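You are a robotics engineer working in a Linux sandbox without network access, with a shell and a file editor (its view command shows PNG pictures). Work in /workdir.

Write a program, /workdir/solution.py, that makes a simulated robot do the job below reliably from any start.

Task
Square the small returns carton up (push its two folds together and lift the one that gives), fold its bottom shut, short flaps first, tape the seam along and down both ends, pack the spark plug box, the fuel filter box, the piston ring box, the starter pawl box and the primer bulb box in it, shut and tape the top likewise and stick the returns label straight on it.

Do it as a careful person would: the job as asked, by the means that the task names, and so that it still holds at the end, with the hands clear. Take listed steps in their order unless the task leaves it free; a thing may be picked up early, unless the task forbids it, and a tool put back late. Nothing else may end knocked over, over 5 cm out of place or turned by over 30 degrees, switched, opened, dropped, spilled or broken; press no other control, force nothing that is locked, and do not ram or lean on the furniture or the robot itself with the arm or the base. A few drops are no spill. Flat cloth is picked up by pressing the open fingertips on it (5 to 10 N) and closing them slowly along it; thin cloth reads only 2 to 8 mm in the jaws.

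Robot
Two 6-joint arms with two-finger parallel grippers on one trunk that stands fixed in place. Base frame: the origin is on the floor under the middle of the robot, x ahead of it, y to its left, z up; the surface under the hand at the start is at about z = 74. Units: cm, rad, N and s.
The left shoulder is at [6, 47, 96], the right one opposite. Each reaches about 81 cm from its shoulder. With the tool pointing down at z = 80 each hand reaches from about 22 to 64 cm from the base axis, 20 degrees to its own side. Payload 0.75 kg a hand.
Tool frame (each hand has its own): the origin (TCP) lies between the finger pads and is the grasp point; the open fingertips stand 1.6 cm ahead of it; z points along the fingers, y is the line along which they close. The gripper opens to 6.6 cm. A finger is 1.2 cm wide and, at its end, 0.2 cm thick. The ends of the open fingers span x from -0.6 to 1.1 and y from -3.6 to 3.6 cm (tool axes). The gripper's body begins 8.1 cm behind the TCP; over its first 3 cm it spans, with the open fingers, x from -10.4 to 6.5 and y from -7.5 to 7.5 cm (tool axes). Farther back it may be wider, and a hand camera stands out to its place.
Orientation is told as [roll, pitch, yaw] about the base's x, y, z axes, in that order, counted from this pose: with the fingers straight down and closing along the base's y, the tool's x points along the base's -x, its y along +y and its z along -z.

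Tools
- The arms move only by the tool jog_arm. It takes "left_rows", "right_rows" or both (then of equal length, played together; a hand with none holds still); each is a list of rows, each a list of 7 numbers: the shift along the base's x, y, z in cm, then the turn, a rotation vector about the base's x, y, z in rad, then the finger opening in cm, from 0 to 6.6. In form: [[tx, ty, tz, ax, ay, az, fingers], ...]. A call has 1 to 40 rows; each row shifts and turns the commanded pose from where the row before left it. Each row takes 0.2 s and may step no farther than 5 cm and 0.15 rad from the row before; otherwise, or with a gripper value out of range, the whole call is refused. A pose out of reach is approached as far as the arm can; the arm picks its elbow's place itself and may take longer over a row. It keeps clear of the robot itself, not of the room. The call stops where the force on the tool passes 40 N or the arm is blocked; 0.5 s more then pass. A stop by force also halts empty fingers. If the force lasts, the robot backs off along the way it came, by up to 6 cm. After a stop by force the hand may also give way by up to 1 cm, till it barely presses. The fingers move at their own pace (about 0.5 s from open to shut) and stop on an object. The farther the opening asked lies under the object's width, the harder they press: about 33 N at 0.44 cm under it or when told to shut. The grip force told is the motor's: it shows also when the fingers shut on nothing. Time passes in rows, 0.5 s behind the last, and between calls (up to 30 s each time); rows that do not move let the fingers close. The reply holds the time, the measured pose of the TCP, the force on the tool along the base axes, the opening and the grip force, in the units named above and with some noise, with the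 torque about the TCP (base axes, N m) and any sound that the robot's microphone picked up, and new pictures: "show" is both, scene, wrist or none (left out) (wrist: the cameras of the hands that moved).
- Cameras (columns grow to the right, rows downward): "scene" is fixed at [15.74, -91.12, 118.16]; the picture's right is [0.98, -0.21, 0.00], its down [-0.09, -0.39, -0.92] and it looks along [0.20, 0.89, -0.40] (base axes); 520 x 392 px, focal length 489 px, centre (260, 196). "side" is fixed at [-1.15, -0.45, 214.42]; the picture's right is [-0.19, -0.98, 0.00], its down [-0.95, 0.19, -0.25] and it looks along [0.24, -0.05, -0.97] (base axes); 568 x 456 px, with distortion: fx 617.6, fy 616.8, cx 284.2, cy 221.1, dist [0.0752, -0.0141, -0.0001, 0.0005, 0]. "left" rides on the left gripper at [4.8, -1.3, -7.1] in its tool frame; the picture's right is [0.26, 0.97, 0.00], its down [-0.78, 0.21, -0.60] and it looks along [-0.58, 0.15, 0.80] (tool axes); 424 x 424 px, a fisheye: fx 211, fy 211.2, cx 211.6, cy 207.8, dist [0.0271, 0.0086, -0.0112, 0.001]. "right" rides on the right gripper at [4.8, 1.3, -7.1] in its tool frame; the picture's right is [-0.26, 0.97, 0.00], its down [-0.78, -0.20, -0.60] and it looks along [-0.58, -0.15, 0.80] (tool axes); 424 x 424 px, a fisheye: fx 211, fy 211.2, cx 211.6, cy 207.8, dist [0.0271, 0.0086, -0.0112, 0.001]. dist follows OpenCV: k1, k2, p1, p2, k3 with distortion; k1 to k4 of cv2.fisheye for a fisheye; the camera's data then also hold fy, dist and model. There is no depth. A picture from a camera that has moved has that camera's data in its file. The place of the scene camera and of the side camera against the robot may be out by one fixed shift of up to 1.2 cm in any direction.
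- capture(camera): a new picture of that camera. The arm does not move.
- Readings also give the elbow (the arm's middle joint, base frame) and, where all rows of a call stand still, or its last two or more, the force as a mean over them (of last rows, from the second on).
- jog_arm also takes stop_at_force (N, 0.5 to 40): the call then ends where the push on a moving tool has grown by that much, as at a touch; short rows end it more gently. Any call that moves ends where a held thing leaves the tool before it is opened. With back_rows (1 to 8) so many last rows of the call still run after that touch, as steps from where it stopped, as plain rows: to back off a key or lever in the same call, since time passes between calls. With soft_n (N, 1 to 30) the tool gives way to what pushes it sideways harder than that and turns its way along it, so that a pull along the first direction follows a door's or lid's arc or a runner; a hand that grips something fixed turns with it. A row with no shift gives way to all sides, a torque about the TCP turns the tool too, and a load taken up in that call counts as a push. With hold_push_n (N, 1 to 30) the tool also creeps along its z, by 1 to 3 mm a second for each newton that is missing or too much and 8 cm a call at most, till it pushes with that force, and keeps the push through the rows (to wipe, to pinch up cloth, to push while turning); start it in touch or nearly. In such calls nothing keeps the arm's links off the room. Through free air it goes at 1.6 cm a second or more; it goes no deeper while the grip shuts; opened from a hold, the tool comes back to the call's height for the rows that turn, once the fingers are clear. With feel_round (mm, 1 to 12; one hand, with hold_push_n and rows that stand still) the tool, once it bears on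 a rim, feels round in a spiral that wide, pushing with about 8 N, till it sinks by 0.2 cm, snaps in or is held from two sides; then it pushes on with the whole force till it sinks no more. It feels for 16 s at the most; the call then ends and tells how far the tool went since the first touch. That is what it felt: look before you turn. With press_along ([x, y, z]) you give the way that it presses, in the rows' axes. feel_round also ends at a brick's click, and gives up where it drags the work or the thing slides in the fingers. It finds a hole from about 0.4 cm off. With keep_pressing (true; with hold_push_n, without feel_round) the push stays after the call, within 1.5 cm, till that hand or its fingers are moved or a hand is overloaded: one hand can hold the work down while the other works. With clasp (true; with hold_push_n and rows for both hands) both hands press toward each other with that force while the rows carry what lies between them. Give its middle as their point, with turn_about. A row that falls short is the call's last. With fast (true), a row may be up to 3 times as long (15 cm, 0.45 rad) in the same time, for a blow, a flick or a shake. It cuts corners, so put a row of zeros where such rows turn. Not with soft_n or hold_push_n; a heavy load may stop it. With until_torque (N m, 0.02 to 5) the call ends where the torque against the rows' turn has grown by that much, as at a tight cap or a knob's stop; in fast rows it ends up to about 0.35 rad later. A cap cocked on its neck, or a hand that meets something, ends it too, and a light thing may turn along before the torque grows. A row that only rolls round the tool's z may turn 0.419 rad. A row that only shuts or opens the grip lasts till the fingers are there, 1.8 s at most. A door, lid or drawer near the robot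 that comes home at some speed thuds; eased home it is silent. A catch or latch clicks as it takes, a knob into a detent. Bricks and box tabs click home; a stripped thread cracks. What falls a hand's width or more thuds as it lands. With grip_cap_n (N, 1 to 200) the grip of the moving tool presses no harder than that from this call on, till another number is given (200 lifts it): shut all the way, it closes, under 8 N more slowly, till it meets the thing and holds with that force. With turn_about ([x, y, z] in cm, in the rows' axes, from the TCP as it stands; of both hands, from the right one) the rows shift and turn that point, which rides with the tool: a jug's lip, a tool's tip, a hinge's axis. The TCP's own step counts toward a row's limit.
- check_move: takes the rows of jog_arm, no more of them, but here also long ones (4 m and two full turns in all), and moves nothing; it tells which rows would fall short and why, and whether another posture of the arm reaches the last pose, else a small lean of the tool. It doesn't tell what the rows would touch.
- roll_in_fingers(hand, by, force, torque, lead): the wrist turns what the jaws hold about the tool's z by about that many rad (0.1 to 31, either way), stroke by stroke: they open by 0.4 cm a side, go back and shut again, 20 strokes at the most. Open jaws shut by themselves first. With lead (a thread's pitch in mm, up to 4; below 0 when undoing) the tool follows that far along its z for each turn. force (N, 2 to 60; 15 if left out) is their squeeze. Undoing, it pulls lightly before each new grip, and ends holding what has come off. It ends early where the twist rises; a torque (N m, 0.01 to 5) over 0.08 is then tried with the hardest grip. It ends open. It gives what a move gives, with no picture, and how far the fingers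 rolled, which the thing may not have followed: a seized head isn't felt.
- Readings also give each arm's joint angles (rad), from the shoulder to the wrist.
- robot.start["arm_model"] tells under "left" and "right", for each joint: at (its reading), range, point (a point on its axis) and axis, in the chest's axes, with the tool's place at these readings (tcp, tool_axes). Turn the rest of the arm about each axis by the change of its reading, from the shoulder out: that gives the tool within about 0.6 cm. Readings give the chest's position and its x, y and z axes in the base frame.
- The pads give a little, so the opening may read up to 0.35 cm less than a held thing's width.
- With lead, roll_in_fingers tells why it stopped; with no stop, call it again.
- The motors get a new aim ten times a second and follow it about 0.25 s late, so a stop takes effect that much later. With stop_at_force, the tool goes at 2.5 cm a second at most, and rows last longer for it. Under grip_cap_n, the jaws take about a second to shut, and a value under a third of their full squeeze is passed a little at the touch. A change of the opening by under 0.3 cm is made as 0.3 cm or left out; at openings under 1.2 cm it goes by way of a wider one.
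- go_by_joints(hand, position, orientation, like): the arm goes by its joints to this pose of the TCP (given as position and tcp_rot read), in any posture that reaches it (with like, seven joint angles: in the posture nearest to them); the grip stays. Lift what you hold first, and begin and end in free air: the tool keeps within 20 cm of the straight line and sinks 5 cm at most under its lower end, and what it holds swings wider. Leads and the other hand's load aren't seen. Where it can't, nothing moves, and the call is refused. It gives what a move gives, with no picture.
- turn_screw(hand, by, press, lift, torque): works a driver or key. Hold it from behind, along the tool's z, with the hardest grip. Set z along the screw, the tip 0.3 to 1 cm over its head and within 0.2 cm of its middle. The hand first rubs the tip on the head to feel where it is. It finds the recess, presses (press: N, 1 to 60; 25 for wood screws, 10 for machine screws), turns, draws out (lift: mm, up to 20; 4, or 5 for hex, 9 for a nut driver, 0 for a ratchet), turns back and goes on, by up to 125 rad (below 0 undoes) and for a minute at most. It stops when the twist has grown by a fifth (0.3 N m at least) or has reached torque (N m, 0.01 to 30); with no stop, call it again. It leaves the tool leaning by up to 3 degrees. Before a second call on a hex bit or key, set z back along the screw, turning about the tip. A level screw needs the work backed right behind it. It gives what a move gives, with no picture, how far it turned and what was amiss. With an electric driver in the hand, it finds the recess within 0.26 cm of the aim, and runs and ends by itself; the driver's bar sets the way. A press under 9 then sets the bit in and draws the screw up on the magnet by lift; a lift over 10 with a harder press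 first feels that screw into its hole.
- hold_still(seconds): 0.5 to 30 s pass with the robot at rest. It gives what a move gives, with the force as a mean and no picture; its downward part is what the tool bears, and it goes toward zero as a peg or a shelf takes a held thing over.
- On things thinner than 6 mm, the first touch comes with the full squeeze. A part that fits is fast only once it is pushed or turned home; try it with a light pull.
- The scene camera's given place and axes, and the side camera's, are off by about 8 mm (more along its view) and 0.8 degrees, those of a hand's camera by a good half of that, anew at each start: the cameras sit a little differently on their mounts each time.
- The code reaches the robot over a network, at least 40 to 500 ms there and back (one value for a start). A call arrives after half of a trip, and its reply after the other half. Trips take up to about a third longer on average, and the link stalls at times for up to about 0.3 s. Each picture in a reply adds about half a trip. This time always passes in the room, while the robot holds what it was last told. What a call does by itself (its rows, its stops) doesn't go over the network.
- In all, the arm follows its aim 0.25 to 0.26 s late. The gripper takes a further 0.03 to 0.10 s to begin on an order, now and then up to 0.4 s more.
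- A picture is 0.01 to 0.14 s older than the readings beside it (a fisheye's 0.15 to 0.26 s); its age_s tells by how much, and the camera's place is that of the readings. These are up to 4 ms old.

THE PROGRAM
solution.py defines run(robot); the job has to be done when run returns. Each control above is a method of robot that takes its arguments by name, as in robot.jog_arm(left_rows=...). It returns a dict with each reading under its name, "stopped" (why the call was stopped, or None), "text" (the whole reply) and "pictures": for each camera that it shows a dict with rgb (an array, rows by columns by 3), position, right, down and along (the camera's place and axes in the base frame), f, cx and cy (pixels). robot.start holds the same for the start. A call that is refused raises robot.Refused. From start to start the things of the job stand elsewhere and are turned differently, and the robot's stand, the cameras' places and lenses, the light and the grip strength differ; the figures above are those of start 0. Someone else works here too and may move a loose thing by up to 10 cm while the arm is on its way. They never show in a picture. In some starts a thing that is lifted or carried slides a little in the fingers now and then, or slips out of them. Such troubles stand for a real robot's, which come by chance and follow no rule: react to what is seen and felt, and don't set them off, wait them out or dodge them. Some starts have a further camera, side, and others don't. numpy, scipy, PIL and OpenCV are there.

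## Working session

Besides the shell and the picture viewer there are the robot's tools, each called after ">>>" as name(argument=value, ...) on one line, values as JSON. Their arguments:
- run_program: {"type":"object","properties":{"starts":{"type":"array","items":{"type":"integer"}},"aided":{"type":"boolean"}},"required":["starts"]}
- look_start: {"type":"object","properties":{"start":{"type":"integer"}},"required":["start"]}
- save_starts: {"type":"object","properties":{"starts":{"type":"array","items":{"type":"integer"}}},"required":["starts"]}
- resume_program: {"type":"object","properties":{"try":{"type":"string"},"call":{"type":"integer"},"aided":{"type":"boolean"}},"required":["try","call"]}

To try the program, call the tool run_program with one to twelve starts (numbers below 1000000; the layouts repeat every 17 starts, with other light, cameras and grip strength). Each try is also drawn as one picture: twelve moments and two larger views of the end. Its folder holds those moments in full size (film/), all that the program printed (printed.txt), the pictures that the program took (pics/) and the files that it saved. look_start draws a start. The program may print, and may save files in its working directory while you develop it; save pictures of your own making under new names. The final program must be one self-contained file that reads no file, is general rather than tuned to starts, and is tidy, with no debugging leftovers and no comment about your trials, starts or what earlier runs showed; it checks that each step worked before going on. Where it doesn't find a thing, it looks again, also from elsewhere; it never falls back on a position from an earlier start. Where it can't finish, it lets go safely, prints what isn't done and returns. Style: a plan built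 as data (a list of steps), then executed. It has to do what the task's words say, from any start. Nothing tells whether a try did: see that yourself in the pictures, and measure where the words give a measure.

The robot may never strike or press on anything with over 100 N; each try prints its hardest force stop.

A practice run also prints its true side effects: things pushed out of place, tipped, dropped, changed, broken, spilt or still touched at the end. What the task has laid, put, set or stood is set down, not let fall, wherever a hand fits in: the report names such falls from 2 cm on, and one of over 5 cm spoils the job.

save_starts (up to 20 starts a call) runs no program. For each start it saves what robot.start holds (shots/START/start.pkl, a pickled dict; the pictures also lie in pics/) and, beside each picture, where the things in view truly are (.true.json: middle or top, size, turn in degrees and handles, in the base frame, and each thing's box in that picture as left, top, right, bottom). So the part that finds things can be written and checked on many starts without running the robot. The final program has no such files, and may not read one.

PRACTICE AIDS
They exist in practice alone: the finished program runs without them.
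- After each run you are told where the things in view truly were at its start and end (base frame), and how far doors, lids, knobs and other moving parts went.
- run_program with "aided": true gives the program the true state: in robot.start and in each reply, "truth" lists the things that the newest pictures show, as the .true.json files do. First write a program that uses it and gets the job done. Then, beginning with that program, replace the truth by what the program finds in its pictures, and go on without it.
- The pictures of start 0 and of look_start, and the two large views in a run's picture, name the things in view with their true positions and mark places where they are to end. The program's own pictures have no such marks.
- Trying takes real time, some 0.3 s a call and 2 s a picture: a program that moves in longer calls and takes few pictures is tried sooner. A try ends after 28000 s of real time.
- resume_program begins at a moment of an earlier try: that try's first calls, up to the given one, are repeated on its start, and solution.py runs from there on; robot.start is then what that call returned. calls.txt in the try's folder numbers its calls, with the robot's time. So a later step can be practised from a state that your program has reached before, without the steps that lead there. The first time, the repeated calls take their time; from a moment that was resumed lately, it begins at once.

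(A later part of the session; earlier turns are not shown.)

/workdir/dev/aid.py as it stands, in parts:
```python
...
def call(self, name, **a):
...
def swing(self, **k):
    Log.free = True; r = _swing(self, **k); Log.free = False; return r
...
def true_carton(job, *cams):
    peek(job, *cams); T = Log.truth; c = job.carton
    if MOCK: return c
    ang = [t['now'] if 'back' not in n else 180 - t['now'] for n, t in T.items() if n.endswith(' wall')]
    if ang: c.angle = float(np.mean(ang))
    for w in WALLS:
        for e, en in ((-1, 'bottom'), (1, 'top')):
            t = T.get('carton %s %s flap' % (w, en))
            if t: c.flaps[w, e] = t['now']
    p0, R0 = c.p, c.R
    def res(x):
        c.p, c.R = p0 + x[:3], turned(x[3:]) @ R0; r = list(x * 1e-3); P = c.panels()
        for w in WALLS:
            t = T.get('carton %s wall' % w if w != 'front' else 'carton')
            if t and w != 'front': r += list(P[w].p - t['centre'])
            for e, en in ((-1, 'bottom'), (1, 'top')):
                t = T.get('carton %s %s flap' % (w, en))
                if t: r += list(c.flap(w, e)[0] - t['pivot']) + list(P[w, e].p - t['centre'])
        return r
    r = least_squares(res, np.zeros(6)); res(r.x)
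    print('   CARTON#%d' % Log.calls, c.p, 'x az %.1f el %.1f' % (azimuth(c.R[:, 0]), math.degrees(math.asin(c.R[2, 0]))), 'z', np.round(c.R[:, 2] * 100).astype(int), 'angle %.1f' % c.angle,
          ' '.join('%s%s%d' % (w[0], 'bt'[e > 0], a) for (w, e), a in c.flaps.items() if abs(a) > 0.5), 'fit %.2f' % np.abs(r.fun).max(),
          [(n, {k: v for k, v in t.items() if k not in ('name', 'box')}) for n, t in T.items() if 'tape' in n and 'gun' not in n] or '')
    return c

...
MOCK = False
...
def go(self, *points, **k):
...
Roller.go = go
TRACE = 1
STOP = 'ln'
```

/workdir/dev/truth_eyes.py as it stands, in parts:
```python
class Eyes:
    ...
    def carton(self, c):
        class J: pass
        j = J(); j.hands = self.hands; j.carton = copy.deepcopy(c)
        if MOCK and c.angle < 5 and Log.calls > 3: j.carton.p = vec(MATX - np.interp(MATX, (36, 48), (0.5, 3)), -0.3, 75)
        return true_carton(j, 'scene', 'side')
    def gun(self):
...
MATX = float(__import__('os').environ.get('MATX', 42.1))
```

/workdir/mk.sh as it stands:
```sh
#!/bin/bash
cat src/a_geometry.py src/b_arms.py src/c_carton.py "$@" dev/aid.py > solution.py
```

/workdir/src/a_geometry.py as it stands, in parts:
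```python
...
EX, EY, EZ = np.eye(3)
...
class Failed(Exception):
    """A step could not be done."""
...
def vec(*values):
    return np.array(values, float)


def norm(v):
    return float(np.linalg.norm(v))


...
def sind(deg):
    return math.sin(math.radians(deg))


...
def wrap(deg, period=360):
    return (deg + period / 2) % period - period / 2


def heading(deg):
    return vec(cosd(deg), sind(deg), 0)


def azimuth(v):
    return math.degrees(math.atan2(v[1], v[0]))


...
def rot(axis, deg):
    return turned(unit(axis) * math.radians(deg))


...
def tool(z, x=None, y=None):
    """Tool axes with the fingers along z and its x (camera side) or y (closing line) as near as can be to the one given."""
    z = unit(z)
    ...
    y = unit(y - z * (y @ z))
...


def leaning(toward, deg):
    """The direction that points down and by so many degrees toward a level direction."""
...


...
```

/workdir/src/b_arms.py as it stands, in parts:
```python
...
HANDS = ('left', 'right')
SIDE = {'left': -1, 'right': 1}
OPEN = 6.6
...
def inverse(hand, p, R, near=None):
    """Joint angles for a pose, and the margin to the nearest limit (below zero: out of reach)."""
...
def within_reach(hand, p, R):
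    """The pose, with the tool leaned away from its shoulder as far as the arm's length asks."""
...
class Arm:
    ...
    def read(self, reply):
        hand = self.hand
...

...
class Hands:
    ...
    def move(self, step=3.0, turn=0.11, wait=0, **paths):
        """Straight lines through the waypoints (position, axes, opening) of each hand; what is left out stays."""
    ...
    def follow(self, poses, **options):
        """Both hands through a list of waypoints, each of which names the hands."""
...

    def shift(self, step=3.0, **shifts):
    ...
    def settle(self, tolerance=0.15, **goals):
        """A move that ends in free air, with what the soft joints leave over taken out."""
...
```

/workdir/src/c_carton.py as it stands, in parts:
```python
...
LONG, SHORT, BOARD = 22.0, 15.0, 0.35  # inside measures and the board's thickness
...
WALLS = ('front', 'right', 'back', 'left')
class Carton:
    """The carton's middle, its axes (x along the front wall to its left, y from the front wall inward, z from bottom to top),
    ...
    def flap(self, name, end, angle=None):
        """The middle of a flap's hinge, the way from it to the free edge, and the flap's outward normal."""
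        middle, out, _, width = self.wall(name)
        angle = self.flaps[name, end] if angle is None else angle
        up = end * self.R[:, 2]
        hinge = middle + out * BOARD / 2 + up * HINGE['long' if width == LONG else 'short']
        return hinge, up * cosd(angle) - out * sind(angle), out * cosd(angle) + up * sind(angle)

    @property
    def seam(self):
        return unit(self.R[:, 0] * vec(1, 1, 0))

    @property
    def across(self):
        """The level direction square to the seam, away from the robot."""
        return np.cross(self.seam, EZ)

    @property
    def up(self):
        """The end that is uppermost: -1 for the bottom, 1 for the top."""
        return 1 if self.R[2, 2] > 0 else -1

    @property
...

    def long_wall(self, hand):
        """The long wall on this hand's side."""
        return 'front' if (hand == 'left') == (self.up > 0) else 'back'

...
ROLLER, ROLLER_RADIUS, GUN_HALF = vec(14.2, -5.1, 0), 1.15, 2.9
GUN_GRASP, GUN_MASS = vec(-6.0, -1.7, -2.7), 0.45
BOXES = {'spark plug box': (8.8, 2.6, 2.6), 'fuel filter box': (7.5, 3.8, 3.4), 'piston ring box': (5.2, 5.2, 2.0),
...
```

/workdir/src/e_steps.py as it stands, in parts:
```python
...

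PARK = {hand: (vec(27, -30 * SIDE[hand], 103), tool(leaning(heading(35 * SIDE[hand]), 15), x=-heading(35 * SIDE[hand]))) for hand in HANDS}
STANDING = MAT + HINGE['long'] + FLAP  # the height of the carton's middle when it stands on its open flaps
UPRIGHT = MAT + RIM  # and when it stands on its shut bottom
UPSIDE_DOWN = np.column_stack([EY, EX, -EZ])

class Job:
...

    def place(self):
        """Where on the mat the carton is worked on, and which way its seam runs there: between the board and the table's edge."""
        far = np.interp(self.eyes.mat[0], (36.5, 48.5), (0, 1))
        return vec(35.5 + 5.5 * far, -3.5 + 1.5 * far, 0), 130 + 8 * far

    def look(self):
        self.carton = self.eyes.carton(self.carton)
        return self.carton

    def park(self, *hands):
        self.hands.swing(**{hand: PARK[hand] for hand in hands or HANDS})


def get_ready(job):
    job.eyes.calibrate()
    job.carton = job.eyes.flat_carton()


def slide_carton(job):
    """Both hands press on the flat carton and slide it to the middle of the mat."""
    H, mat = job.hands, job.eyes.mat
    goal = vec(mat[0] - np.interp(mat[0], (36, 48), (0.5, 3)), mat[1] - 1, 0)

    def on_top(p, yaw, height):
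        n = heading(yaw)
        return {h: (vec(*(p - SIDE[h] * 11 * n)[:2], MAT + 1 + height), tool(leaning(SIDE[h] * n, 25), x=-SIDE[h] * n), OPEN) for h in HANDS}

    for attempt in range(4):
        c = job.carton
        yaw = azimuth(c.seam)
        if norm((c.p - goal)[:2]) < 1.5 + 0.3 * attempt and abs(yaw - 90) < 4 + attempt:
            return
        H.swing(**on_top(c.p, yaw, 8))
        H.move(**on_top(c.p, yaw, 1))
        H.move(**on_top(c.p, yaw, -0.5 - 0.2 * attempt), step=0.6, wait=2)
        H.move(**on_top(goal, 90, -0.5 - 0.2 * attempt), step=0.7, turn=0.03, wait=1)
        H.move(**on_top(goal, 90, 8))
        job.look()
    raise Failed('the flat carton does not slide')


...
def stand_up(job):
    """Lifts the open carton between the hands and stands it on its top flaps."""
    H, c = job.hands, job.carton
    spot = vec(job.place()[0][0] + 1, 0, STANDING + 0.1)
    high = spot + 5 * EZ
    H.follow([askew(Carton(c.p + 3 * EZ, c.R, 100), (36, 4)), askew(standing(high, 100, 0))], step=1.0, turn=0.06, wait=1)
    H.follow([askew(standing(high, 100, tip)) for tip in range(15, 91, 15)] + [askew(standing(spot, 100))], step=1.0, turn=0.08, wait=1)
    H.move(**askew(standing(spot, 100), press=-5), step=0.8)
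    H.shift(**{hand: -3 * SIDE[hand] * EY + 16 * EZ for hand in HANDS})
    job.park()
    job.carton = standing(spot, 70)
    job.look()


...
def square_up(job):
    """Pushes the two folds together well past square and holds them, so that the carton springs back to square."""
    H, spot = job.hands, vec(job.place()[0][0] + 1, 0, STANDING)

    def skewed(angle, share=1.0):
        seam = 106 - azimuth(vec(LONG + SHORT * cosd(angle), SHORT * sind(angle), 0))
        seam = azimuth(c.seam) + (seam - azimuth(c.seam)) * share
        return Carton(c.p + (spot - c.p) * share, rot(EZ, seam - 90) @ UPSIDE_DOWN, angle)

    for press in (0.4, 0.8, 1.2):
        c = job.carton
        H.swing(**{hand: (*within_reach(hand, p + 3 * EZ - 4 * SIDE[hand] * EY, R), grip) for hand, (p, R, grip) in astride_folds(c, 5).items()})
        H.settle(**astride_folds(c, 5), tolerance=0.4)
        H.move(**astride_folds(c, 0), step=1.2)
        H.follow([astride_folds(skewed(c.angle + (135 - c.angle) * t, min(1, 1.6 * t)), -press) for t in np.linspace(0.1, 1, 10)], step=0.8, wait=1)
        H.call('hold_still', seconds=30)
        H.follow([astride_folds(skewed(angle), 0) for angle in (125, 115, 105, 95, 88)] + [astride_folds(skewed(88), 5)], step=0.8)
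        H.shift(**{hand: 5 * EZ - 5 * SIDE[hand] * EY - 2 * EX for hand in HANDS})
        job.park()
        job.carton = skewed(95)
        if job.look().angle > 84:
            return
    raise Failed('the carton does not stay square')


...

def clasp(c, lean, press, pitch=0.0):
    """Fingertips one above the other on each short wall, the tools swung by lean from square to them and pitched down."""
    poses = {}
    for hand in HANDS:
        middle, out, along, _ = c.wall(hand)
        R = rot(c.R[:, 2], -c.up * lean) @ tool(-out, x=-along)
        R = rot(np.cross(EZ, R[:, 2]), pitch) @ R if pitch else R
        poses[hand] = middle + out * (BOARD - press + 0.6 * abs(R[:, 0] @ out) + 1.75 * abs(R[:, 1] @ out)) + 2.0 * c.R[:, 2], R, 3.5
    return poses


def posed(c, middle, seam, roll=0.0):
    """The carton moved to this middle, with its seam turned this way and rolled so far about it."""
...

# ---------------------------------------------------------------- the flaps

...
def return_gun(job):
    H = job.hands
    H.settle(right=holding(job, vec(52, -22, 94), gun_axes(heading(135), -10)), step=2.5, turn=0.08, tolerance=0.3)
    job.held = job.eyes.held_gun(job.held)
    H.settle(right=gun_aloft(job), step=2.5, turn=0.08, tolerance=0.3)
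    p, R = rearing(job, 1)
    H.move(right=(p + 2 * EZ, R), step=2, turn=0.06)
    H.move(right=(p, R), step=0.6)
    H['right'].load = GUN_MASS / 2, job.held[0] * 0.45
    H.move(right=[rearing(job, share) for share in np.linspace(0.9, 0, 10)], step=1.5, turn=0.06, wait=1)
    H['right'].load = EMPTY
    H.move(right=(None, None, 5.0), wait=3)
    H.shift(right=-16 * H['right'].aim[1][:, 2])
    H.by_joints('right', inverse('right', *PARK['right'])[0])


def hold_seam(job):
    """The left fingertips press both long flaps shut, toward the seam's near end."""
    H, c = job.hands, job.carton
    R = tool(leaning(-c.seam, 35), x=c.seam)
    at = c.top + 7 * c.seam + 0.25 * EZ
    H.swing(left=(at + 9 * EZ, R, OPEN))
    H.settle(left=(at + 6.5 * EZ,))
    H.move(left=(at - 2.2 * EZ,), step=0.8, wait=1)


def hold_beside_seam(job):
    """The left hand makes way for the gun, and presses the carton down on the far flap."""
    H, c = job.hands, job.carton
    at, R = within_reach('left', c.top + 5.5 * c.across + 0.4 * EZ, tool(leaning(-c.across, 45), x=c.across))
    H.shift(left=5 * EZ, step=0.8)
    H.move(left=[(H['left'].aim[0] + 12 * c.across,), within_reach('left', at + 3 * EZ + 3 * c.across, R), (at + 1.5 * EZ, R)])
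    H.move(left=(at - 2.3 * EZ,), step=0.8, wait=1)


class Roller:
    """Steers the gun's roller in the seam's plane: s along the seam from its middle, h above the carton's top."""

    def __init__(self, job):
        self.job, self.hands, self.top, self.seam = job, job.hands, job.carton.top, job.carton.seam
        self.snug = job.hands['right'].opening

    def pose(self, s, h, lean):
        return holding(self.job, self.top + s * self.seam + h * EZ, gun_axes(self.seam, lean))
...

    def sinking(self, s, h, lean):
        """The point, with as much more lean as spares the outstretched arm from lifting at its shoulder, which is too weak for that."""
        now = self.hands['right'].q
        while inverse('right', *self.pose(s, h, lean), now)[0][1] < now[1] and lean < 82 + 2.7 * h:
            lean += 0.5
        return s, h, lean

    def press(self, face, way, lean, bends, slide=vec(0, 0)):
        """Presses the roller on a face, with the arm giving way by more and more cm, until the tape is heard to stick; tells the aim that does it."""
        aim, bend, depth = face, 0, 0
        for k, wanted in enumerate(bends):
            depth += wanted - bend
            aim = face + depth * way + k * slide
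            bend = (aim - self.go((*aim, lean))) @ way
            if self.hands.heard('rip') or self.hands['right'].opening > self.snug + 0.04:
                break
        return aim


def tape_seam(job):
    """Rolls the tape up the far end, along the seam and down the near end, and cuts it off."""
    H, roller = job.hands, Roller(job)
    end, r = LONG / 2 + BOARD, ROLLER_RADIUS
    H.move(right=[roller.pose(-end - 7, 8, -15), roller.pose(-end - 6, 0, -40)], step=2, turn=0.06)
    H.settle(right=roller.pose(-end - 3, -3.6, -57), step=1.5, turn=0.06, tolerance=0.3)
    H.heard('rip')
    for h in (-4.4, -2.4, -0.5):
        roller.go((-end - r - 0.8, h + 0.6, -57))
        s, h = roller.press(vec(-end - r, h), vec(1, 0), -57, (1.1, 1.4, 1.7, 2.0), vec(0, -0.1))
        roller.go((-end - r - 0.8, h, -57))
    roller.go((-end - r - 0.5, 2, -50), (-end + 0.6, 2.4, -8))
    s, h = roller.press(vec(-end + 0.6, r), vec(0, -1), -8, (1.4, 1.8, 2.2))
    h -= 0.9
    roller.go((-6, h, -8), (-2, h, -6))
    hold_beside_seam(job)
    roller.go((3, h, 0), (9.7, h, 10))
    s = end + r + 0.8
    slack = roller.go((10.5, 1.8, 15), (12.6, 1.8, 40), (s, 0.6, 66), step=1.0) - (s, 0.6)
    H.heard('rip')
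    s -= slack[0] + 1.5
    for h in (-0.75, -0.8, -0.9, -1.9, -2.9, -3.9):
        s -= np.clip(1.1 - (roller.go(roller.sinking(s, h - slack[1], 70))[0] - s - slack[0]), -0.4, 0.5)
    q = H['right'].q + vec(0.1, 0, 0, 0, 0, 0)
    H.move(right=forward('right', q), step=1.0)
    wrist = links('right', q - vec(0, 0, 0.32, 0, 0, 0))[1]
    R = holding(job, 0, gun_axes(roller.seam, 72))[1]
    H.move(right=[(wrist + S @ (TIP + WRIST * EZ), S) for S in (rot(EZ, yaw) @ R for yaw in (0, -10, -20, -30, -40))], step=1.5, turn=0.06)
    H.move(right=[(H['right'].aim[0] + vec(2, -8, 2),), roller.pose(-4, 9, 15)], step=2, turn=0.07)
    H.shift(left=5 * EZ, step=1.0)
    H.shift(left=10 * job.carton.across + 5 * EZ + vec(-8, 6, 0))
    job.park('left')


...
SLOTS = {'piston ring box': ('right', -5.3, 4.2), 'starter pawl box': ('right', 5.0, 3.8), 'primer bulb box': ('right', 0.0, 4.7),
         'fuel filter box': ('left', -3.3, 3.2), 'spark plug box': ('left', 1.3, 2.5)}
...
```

View /workdir/view/a.png

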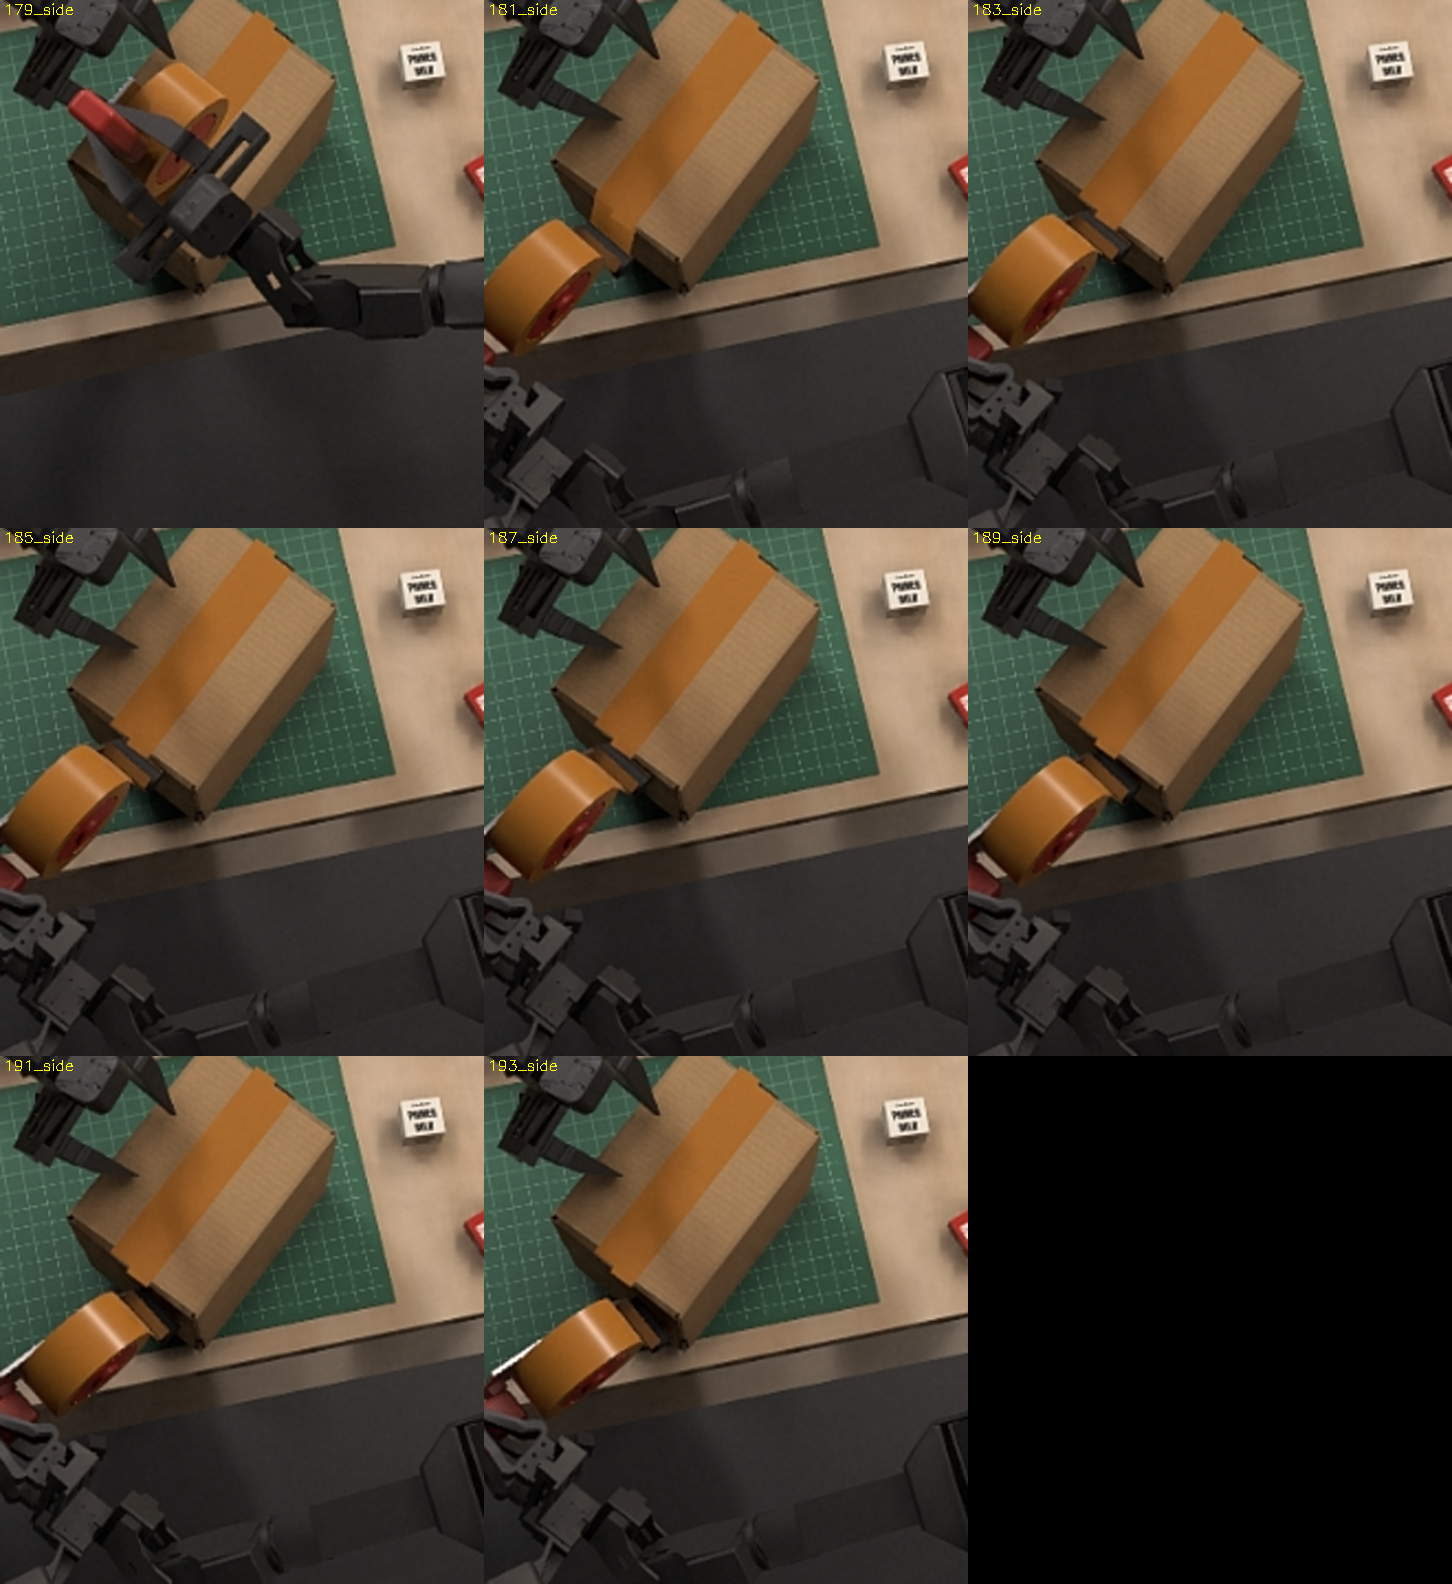

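```bash
cd /workdir && for r in 029 035 036 037; do echo == $r; grep -E -B1 'cmd \[ ?(9|1[0-9])\.' runs/${r}_start0/printed.txt | cut -c1-140 | grep -v '^--' | tail -16; done
```

```text
== 029
#261 r[11.1 16.3 99.6] e[-0.1  0.1 -0.1] r2 F[-1  6 -6] o2.21  
     cmd [13.  -1.5 76. ] kin 13.34 -2.18 true 15.29 -2.98 lat 0.37
#263 r[13.2 15.1 99.7] e[-0.1  0.1 -0. ] r2 F[ 0  6 -6] o2.21  
     cmd [10.5 -1.5 76. ] kin 10.91 -2.04 true 12.88 -2.88 lat 0.45
#265 r[13.5 14.8 99.8] e[-0.5  0.2  0. ] r3 F[-3  6 -7] o2.21  
     cmd [ 9.7 -1.5 76. ] kin 10.56 -2.22 true 12.56 -3.00 lat 0.44
== 035
#127 r[ 28.7  11.3 113.7] e[ 0.4 -0.4  1.5] r2 F[ 1 -5  1] o2.17  heard: rip, rip, rip
     cmd [ 9.5 -0.8 30. ] kin 8.78 0.79 true 8.84 1.13 lat -0.17 [1.3, -0.74, -1.75]
#129 r[ 22.7  18.1 109.3] e[ 0.4 -0.4  0.3] r2 F[ 0 -8 -5] o2.17  heard: rip
     cmd [12.5 -0.6 48. ] kin 12.58 -0.68 true 12.91 -0.30 lat 0.55 [1.42, -0.85, -2.13]
#131 r[ 17.9  23.7 100.9] e[ 0.3 -0.1  0.3] r2 F[ 1 -8 -4] o2.17  
     cmd [13.  -0.6 76. ] kin 13.07 -1.04 true 13.59 -0.53 lat 0.70 [1.44, -0.93, -2.63]
#133 r[18.3 22.7 96. ] e[-0.3  0.2 -4.6] r3 F[ 0 -1 -4] o2.17 stopped in row 5 (right hand): the arm was blocked; the commanded pose is now 
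     cmd [11.3 -0.6 76. ] kin 11.82 -5.50 true 12.63 -5.56 lat 1.37 [1.41, -0.92, -2.52]
#135 r[19.  22.4 95.4] e[-0.4  0.7 -5.2] r3 F[ 0 -7 -3] o2.17 stopped in row 8 (right hand): the arm was blocked; the commanded pose is now 
     cmd [10.2 -0.6 76. ] kin 11.03 -5.77 true 11.83 -5.80 lat 1.25 [1.39, -0.92, -2.51]
#137 r[19.5 22.1 94.7] e[-0.4  0.9 -6. ] r3 F[ 0 -6 -3] o2.17 stopped in row 8 (right hand): the arm was blocked; the commanded pose is now 
     cmd [ 9.4 -0.6 76. ] kin 10.42 -6.38 true 11.18 -6.27 lat 1.09 [1.38, -0.92, -2.5]
== 036
#134 r[ 22.3  18.6 109.3] e[-0.   0.1  0.3] r3 lag2.2 F[ 0 -8 -5] o2.17  
     cmd [12.5 -0.6 48. ] kin 13.41 -0.88 true 13.61 -0.46 lat 0.51 [1.44, -0.84, -2.13]
#136 r[ 17.3  23.9 101. ] e[-0.2  0.1  0.3] r3 lag2.4 F[  0 -10  -4] o2.17  
     cmd [13.  -0.6 76. ] kin 13.76 -1.33 true 14.26 -0.89 lat 0.59 [1.44, -0.92, -2.62]
#138 r[18.3 23.  96.8] e[-0.1  0.2 -3.5] r2 lag8.0 F[ -2  16 -10] o2.17  
     cmd [11.6 -0.9 76. ] kin 11.85 -4.33 true 12.48 -3.95 lat 0.85 [1.4, -0.92, -2.56]
#142 r[18.1 22.6 94.5] e[-0.1  0.1  0.3] r3 lag2.3 F[ 0 -8 -2] o2.18  
     cmd [10.7 -0.9 76. ] kin 12.31 -7.84 true 13.24 -8.07 lat 1.42 [1.39, -0.9, -2.44]
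#144 r[18.7 22.  98.6] e[-0.6  0.2 -1. ] r3 lag5.5 F[-2  8 -6] o2.18  
     cmd [10.6 -2.  75. ] kin 11.51 -3.93 true 12.39 -4.10 lat 1.00 [1.36, -0.92, -2.44]
#146 r[19.  21.8 98.7] e[-0.5  0.2 -0.6] r3 lag5.1 F[-1 10 -7] o2.18  
     cmd [10.6 -3.  73. ] kin 11.48 -4.47 true 12.36 -4.67 lat 0.94 [1.35, -0.92, -2.4]
#148 r[19.3 21.5 98.4] e[-0.5  0.2 -0.5] r3 lag5.0 F[-2 10 -6] o2.18  
     cmd [10.6 -4.  71. ] kin 11.47 -5.36 true 12.32 -5.51 lat 0.97 [1.34, -0.92, -2.35]
#150 r[19.5 21.3 98.2] e[-0.4  0.1 -0.1] r3 lag2.1 F[-1  1 -3] o2.18  
     cmd [10.6 -5.  70. ] kin 11.46 -6.02 true 12.34 -6.15 lat 0.85 [1.32, -0.93, -2.3]
== 037
#135 r[ 34.3   5.2 115.1] e[ 0.5 -0.4  1.6] r2 lag0.6 F[-1 -6  2] o2.17  heard: rip, rip
     cmd [10.8 -0.6  5. ] kin 10.61 1.05 true 10.64 1.16 lat -0.71 [1.16, -0.59, -1.16]
#137 r[ 22.5  18.3 111.2] e[ 0.3 -0.2  0.3] r2 lag2.2 F[ 0 -7 -6] o2.17  
     cmd [12.   1.8 50. ] kin 12.25 1.65 true 12.48 2.06 lat 0.61 [1.48, -0.84, -2.25]
#139 r[ 19.1  21.8 101.7] e[-0.3  0.1  0.6] r4 lag2.2 F[-1 -3 -3] o2.17  
     cmd [10.7 -1.2 73. ] kin 11.67 -1.83 true 12.47 -1.89 lat 0.61 [1.38, -0.92, -2.46]
#141 r[19.1 21.6 99.8] e[-0.5  0.   0.4] r2 lag1.9 F[-2  4 -2] o2.18  heard: rip
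     cmd [10.7 -3.2 72. ] kin 11.48 -3.62 true 12.31 -3.79 lat 1.07 [1.35, -0.92, -2.4]
#143 r[19.4 21.3 98.7] e[-0.4 -0.   0.4] r2 lag1.8 F[-2  5 -3] o2.18  
     cmd [10.7 -5.  70. ] kin 11.46 -5.34 true 12.31 -5.63 lat 1.02 [1.33, -0.93, -2.33]
```

```bash
cd /workdir && cut -c1-150 runs/029_start0/printed.txt | sed -n '/^#25[5-9]/,$p' | head -50;  python mont.py 48 5 2 '18[15]_side:170,190,290,290'
```

```text
#258 r[ 8.7 17.8 99.7] e[0.  0.1 0.1] r2 F[ 0  2 -2] o2.21  
#261 r[11.1 16.3 99.6] e[-0.1  0.1 -0.1] r2 F[-1  6 -6] o2.21  
     cmd [13.  -1.5 76. ] kin 13.34 -2.18 true 15.29 -2.98 lat 0.37
#263 r[13.2 15.1 99.7] e[-0.1  0.1 -0. ] r2 F[ 0  6 -6] o2.21  
     cmd [10.5 -1.5 76. ] kin 10.91 -2.04 true 12.88 -2.88 lat 0.45
#265 r[13.5 14.8 99.8] e[-0.5  0.2  0. ] r3 F[-3  6 -7] o2.21  
     cmd [ 9.7 -1.5 76. ] kin 10.56 -2.22 true 12.56 -3.00 lat 0.44
#267 r[ 13.5  14.6 100. ] e[-1.1  0.4  0.3] r4 F[-4  8 -7] o2.22  heard: rip
     cmd [ 8.9 -1.5 76. ] kin 10.53 -2.26 true 12.57 -3.13 lat 0.48
#269 r[ 14.1  14.1 100.1] e[-1.2  0.4  0.3] r4 F[-5  8 -6] o2.24  
     cmd [ 8.1 -1.5 76. ] kin 9.81 -2.30 true 11.90 -3.34 lat 0.60
#271 r[14.2 14.  98.1] e[-1.1  0.3  0.4] r4 F[-5  4 -2] o2.24  heard: rip
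     cmd [ 8.1 -3.5 76. ] kin 9.68 -4.19 true 12.02 -5.48 lat 0.63
#273 r[14.2 14.  95.7] e[-1.1  0.2  0.5] r4 F[-5  2 -1] o2.24  
     cmd [ 8.1 -6.  76. ] kin 9.60 -6.63 true 11.76 -7.74 lat 0.64
#275 r[ 8.5 18.  96.4] e[-0.1  0.2  0.2] r2 F[ 1 -6 -3] o2.25  
     cmd [16 -5 76] kin 16.47 -5.49 true 18.74 -6.74 lat 0.54
#277 r[ 16.7  13.4 120.1] e[-0.   0.4  0.3] r1 F[ 1  1 -6] o2.25  heard: snap
     cmd [16  8 40] kin 16.69 7.99 true 19.43 7.79 lat 0.34
== farlook: call 281 t476
(500, 1200, 3)
```

View /workdir/view/a.png

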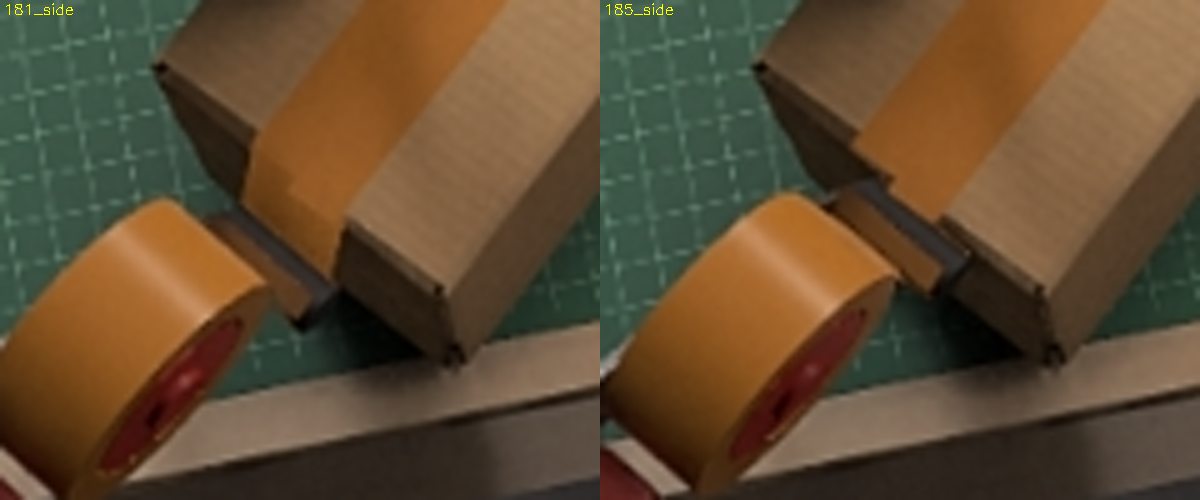

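```bash
cd /workdir
cp src/e_steps.py dev/e_steps_nearwall.py
python - <<'E'
s=open('src/e_steps.py').read()
def cut(a,b,new):
    global s
    i=s.index(a); j=s.index(b,i); s=s[:i]+new+s[j:]
cut("PARK = {","STANDING =","")
cut("    def place(self):","    def look(self):",'''    @property
    def spot(self):
        """Where on the mat the carton is worked on: clear of the board behind it, and within reach."""
        x, y, _ = self.eyes.mat
        return vec(x - np.interp(x, (36, 48), (0.5, 3)), y / 2 - 1, 0)

''')
cut("    def park(self, *hands):","def get_ready",'''    def parked(self, hand):
        """The hand stands back from the carton, with its camera on it."""
        z = leaning(heading(62 * SIDE[hand]), 45)
        return self.spot + 86 * EZ - 29 * z, tool(z, x=-EZ), OPEN

    def park(self, *hands):
        self.hands.swing(**{hand: self.parked(hand) for hand in hands or HANDS})


''')
s=s.replace("UPSIDE_DOWN = np","SEAM = 130  # the way that the seam runs while both hands and the tape gun work on it\nUPSIDE_DOWN = np")
s=s.replace('''    H, mat = job.hands, job.eyes.mat
    goal = vec(mat[0] - np.interp(mat[0], (36, 48), (0.5, 3)), mat[1] - 1, 0)
''','''    H, goal = job.hands, job.spot
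''')
s=s.replace("spot = vec(job.place()[0][0] + 1, 0, STANDING + 0.1)","spot = job.spot + (STANDING + 0.1) * EZ").replace("H, spot = job.hands, vec(job.place()[0][0] + 1, 0, STANDING)","H, spot = job.hands, job.spot + STANDING * EZ")
cut("def clasp(c, lean","# ---------------------------------------------------------------- the flaps",'''def posed(c, middle, turn=0.0, roll=0.0):
    """The carton moved to this middle, turned so far on the spot and rolled so far about the base's y."""
    moved = copy.deepcopy(c)
    moved.p, moved.R = middle, rot(EY, roll) @ rot(EZ, turn) @ c.R
    return moved


def by_walls(c, walls, press):
    """Shut fingertips on the middles of two opposite walls."""
    poses = {}
    for hand, wall in zip(HANDS, walls):
        middle, out, _, _ = c.wall(wall)
        way = SIDE[hand] * heading(90 + 0.28 * wrap(azimuth(out) - 90, 180))
        R = tool(leaning(way, 55), x=-EZ)
        poses[hand] = *within_reach(hand, middle + out * (BOARD - press + 0.6 * abs(R[:, 0] @ out) + 0.2 * abs(R[:, 1] @ out)) + 2.5 * EZ, R), 0
    return poses


def turn_carton(job, seam, half_round=False):
    """Slides the carton round between two fingertips, a quarter turn at a time, till it stands on its spot with its seam this way."""
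    H = job.hands
    left = wrap(seam - azimuth(job.carton.seam), 180) - 180 * half_round
    for attempt in range(7):
        c = job.carton
        if abs(left) < 3 + attempt and norm((c.p - job.spot)[:2]) < 1.5 + 0.3 * attempt:
            job.carton = c.facing(seam)
            return
        options = []
        for pair in (('left', 'right'), ('front', 'back')):
            walls = sorted(pair, key=lambda wall: -c.wall(wall)[1][1])
            line = azimuth(c.wall(walls[0])[1])
            turn = np.clip(line + left, 38, 138) - line
            options.append((abs(left - turn) + 0.1 * abs(line - 90) + 1000 * (not 34 < line < 142), turn, walls))
        _, turn, walls = min(options)
        goal = job.spot + c.p[2] * EZ
        path = [posed(c, c.p + (goal - c.p) * t + 0.2 * EZ, turn * t) for t in np.linspace(0, 1, 10)]
        end = posed(c, goal, turn)
        H.swing(**{hand: (*within_reach(hand, p + 9 * EZ, R), 0) for hand, (p, R, _) in by_walls(c, walls, -4).items()})
        H.settle(**by_walls(c, walls, -2))
        H.move(**by_walls(c, walls, 0.5), step=0.6, wait=1)
        H.follow([by_walls(k, walls, 0.5) for k in path + [end]], step=1.0, wait=1)
        H.move(**by_walls(end, walls, -3), step=0.8)
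        H.move(**{hand: within_reach(hand, p + 9 * EZ, R) for hand, (p, R, _) in by_walls(end, walls, -4).items()})
        job.park()
        job.carton = end
        left -= turn + wrap(azimuth(job.look().seam) - azimuth(c.seam) - turn)
    raise Failed('the carton does not turn')


def clasp(c, press, pitch=0.0):
    """Fingertips one above the other on each short wall, the tools square to them but pitched down so far."""
    poses = {}
    for hand in HANDS:
        middle, out, along, _ = c.wall(hand)
        R = rot(np.cross(out, EZ), pitch) @ tool(-out, x=-along)
        poses[hand] = middle + out * (BOARD - press + 1.75 * sind(pitch)) + 2.0 * c.R[:, 2], R, 3.5
    return poses


def turn_over(job):
    """Lifts the carton, rolls it over about its seam and sets it down on its taped bottom."""
    H, c = job.hands, job.carton
    turn, high = 90 - azimuth(c.seam), job.spot + (STANDING + 4.5) * EZ
    H.swing(**{hand: (p + 12 * EZ, R, grip) for hand, (p, R, grip) in clasp(c, -5).items()})
    H.settle(**clasp(c, -2.5))
    H.move(**clasp(c, 0.7), step=0.6, wait=1)
    path = [posed(c, c.p + 2 * EZ)] + [posed(c, high, turn, roll) for roll in range(0, 181, 15)] + [posed(c, job.spot + (UPRIGHT + 3) * EZ, turn, 180)]
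    down = posed(c, job.spot + (UPRIGHT - 0.1) * EZ, turn, 180)
    H.follow([clasp(k, 0.7) for k in path] + [clasp(down, 0.7, 16)], step=1.0, turn=0.07, wait=1)
    H.move(**clasp(down, -3, 16), step=0.7)
    H.shift(**{hand: -3 * SIDE[hand] * EY + 16 * EZ for hand in HANDS})
    job.park()
    job.carton = down
    job.look()


''')
s=s.replace("inverse('right', *PARK['right'])[0])","inverse('right', *job.parked('right')[:2])[0])")
cut("def hold_beside_seam","class Roller","")
s=s.replace("at = c.top + 7 * c.seam","at = c.top + 8.3 * c.seam")
cut("    def sinking(","    def press(","")
cut("    roller.go((-6, h, -8), (-2, h, -6))","    job.park('left')\n",'''    roller.go((-6, h, -8), (2.2, h, -6))
    H.move(right=[roller.pose(2.2, 4, -6), roller.pose(-3, 11, -8)], step=1.0, turn=0.06)
    H.shift(left=5 * EZ, step=1.0)
''')
s=s.replace("Rolls the tape up the far end, along the seam and down the near end, and cuts it off.","Rolls the tape up the far end and along the seam to beyond its middle, and cuts it off.")
open('src/e_steps.py','w').write(s)

s=open('src/c_carton.py').read()
s=s.replace('''    def long_wall(self, hand):''','''    def facing(self, seam):
        """The same carton, which looks alike from both sides, with its walls named so that its seam runs about this way."""
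        if self.seam @ heading(seam) > 0:
            return self
        other = Carton(self.p, self.R * vec(-1, -1, 1), self.angle)
        other.flaps = {(WALLS[WALLS.index(wall) - 2], end): angle for (wall, end), angle in self.flaps.items()}
        return other

    def long_wall(self, hand):''').replace("vec(-6.0, -1.7, -2.7)","vec(-6.0, -1.7, -1.9)")
open('src/c_carton.py','w').write(s)

s=open('dev/aid.py').read()
s=s.replace("    if MOCK: return c\n    ang =","    if MOCK: return c\n    seam0 = azimuth(c.seam)\n    for w in ('left', 'right', 'back'):\n        t = T.get('carton %s wall' % w)\n        if t and c.angle > 30:\n            if (np.array(t['centre']) - c.p) @ c.wall(w)[1] < 0: c = c.facing(seam0 + 180)\n            break\n    ang =")
s=s.replace("or '')\n    return c\n","or '')\n    return c.facing(seam0)\n")
s=s.replace("STOP = 'ln'","STOP = 'spread'").replace("TRACE = 1","TRACE = 0")
open('dev/aid.py','w').write(s)
E
cat > src/f_plan.py <<'E'
# ---------------------------------------------------------------- the plan

PLAN = [
    ('get ready', get_ready),
    ('slide', slide_carton),
    ('open', push_folds),
    ('stand', stand_up),
    ('square', square_up),
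    ('short1', fold_short_flaps),
    ('swing', turn_carton, SEAM),
    ('long1', fold_long_flaps),
    ('gun1', take_gun),
    ('hold1', hold_seam),
    ('tape1', tape_seam),
    ('back1', return_gun),
    ('round1', turn_carton, SEAM, True),
    ('gun1b', take_gun),
    ('hold1b', hold_seam),
    ('tape1b', tape_seam),
    ('back1b', return_gun),
    ('straight', turn_carton, 90),
    ('over', turn_over),
    ('swing2', turn_carton, SEAM),
    ('spread', spread_flaps),
    *((name, pack_box, name) for name in SLOTS),
    ('short2', fold_short_flaps),
    ('long2', fold_long_flaps),
    ('gun2', take_gun),
    ('hold2', hold_seam),
    ('tape2', tape_seam),
    ('back2', return_gun),
    ('round2', turn_carton, SEAM, True),
    ('gun2b', take_gun),
    ('hold2b', hold_seam),
    ('tape2b', tape_seam),
    ('back2b', return_gun),
]
E
python - <<'E'
s=open('/workdir/dev/truth_eyes.py').read()
s=s.replace("        return true_carton(j, 'scene', 'side')","        if not MOCK:\n            for h in HANDS: self.hands.call('capture', camera=h)\n        return true_carton(j, 'scene', 'side')")
s=s.replace("vec(MATX - np.interp(MATX, (36, 48), (0.5, 3)), -0.3, 75)","Log.job.spot + 75 * EZ")
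open('/workdir/dev/truth_eyes.py','w').write(s)
E
./mk.sh dev/truth_eyes.py src/e_steps.py src/f_plan.py; for m in 36.5 42.1 48.5; do MATX=$m python mock.py - | grep -vE '^#' | cut -c1-150 | awk '/^==/{printf "%s ", $2; w=0; next} {if (w++<2) print "\n" $0}'; echo; done
```

```text
get slide open stand square short1 swing long1 
WARN right [ 43.2 -34.6  88.8] margin -0.01 [ 0.3  0.2  1.8 -3.1 -1.2  0.1] [ 0.3  0.2  1.8 -3.1 -1.1  0.1]

WARN right [ 43.1 -34.4  86.3] margin -0.01 [ 0.3  0.2  1.8 -3.1 -1.1  0.1] [ 0.3  0.2  1.9 -3.1 -1.   0.1]
gun1 hold1 tape1 
WARN right [ 43.1 -34.2  83.3] margin -0.00 [ 0.3  0.4  1.9 -3.  -0.8  0.1] [ 0.3  0.3  1.9 -3.1 -0.9  0.1]

WARN right [ 43.1 -34.4  86. ] margin -0.01 [ 0.3  0.3  1.9 -3.1 -0.9  0.1] [ 0.3  0.3  1.9 -3.1 -1.   0.1]
back1 round1 
WARN right [ 43.2 -34.6  88.8] margin -0.01 [ 0.3  0.2  1.8 -3.1 -1.2  0.1] [ 0.3  0.2  1.8 -3.1 -1.1  0.1]

WARN right [ 43.1 -34.4  86.3] margin -0.01 [ 0.3  0.2  1.8 -3.1 -1.1  0.1] [ 0.3  0.2  1.9 -3.1 -1.   0.1]
gun1b hold1b tape1b 
WARN right [ 43.1 -34.2  83.3] margin -0.00 [ 0.3  0.4  1.9 -3.  -0.8  0.1] [ 0.3  0.3  1.9 -3.1 -0.9  0.1]

WARN right [ 43.1 -34.4  86. ] margin -0.01 [ 0.3  0.3  1.9 -3.1 -0.9  0.1] [ 0.3  0.3  1.9 -3.1 -1.   0.1]
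back1b straight over swing2 spread 
WARN right [ 31.1 -32.   77.4] margin 0.45 [ 0.6  0.3  2.6 -2.4  0.2  2.7] [ 0.6  0.1  2.6 -1.7  0.1  2. ]

WARN right [ 31.1 -32.   80.3] margin 0.46 [ 0.6  0.1  2.6 -1.7  0.1  2. ] [ 0.6 -0.   2.6 -0.8  0.2  1.1]
piston 
WARN right [ 33.  -45.3  78. ] margin 0.37 [ 0.1 -0.1  2.7 -0.6  0.1  0.8] [ 0.1  0.   2.7 -2.   0.1  2.1]

WARN right [ 33.  -45.3  80.3] margin 0.38 [ 0.1  0.1  2.7 -2.3  0.1  2.5] [ 0.1 -0.1  2.7 -0.6  0.1  0.8]
starter primer fuel 
WARN left [32.6 32.8 77.6] margin 0.48 [ 0.6  0.3  2.6 -2.4  0.2  2.6] [ 0.6  0.1  2.6 -1.5  0.1  1.8]

WARN left [32.6 32.8 80.4] margin 0.50 [ 0.6  0.1  2.6 -1.5  0.1  1.8] [ 0.6  0.   2.6 -0.7  0.2  1. ]
spark short2 long2 
WARN right [ 43.2 -34.6  88.8] margin -0.01 [ 0.3  0.2  1.8 -3.1 -1.2  0.1] [ 0.3  0.2  1.8 -3.1 -1.1  0.1]

WARN right [ 43.1 -34.4  86.3] margin -0.01 [ 0.3  0.2  1.8 -3.1 -1.1  0.1] [ 0.3  0.2  1.9 -3.1 -1.   0.1]
gun2 hold2 tape2 
WARN right [ 43.1 -34.2  83.3] margin -0.00 [ 0.3  0.4  1.9 -3.  -0.8  0.1] [ 0.3  0.3  1.9 -3.1 -0.9  0.1]

WARN right [ 43.1 -34.4  86. ] margin -0.01 [ 0.3  0.3  1.9 -3.1 -0.9  0.1] [ 0.3  0.3  1.9 -3.1 -1.   0.1]
back2 round2 
WARN right [ 43.2 -34.6  88.8] margin -0.01 [ 0.3  0.2  1.8 -3.1 -1.2  0.1] [ 0.3  0.2  1.8 -3.1 -1.1  0.1]

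WARN right [ 43.1 -34.4  86.3] margin -0.01 [ 0.3  0.2  1.8 -3.1 -1.1  0.1] [ 0.3  0.2  1.9 -3.1 -1.   0.1]
gun2b hold2b tape2b 
WARN right [ 43.1 -34.2  83.3] margin -0.00 [ 0.3  0.4  1.9 -3.  -0.8  0.1] [ 0.3  0.3  1.9 -3.1 -0.9  0.1]

WARN right [ 43.1 -34.4  86. ] margin -0.01 [ 0.3  0.3  1.9 -3.1 -0.9  0.1] [ 0.3  0.3  1.9 -3.1 -1.   0.1]
back2b 
get slide open stand square short1 swing long1 gun1 hold1 tape1 back1 round1 gun1b hold1b tape1b back1b straight over swing2 spread 
WARN right [ 31.1 -32.   77.4] margin 0.45 [ 0.6  0.3  2.6 -2.4  0.2  2.7] [ 0.6  0.1  2.6 -1.7  0.1  2. ]

WARN right [ 31.1 -32.   80.3] margin 0.46 [ 0.6  0.1  2.6 -1.7  0.1  2. ] [ 0.6 -0.   2.6 -0.8  0.2  1.1]
piston 
WARN right [ 33.  -45.3  78. ] margin 0.37 [ 0.1 -0.1  2.7 -0.6  0.1  0.8] [ 0.1  0.   2.7 -2.   0.1  2.1]

WARN right [ 33.  -45.3  80.3] margin 0.38 [ 0.1  0.1  2.7 -2.3  0.1  2.5] [ 0.1 -0.1  2.7 -0.6  0.1  0.8]
starter primer fuel 
WARN left [32.6 32.8 77.6] margin 0.48 [ 0.6  0.3  2.6 -2.4  0.2  2.6] [ 0.6  0.1  2.6 -1.5  0.1  1.8]

WARN left [32.6 32.8 80.4] margin 0.50 [ 0.6  0.1  2.6 -1.5  0.1  1.8] [ 0.6  0.   2.6 -0.7  0.2  1. ]
spark short2 long2 gun2 hold2 tape2 back2 round2 gun2b hold2b tape2b back2b 
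get slide open stand square short1 swing long1 gun1 hold1 tape1 
WARN right [ 53.4  -8.6 121.5] margin 1.09 [ 0.7  0.2  1.5  0.3 -0.1 -0.2] [ 0.7  0.1  1.6 -0.4 -0.1  0.5]
back1 round1 gun1b hold1b tape1b 
WARN right [ 53.4  -8.6 121.5] margin 1.09 [ 0.7  0.2  1.5  0.3 -0.1 -0.2] [ 0.7  0.1  1.6 -0.4 -0.1  0.5]
back1b straight over swing2 spread 
WARN right [ 31.1 -32.   77.4] margin 0.45 [ 0.6  0.3  2.6 -2.4  0.2  2.7] [ 0.6  0.1  2.6 -1.7  0.1  2. ]

WARN right [ 31.1 -32.   80.3] margin 0.46 [ 0.6  0.1  2.6 -1.7  0.1  2. ] [ 0.6 -0.   2.6 -0.8  0.2  1.1]
piston 
WARN right [ 33.  -45.3  78. ] margin 0.37 [ 0.1 -0.1  2.7 -0.6  0.1  0.8] [ 0.1  0.   2.7 -2.   0.1  2.1]

WARN right [ 33.  -45.3  80.3] margin 0.38 [ 0.1  0.1  2.7 -2.3  0.1  2.5] [ 0.1 -0.1  2.7 -0.6  0.1  0.8]
starter primer 
WARN left [45.6 -3.8 81.4] margin -0.01 [ 0.8  1.1  0.5  0.5  1.3 -1.8] [ 0.8  1.2  0.5  0.4  1.3 -1.8]

WARN left [45.4 -4.3 80.3] margin -0.04 [ 0.8  1.2  0.5  0.4  1.3 -1.8] [ 0.8  1.2  0.4  0.4  1.4 -1.8]
```

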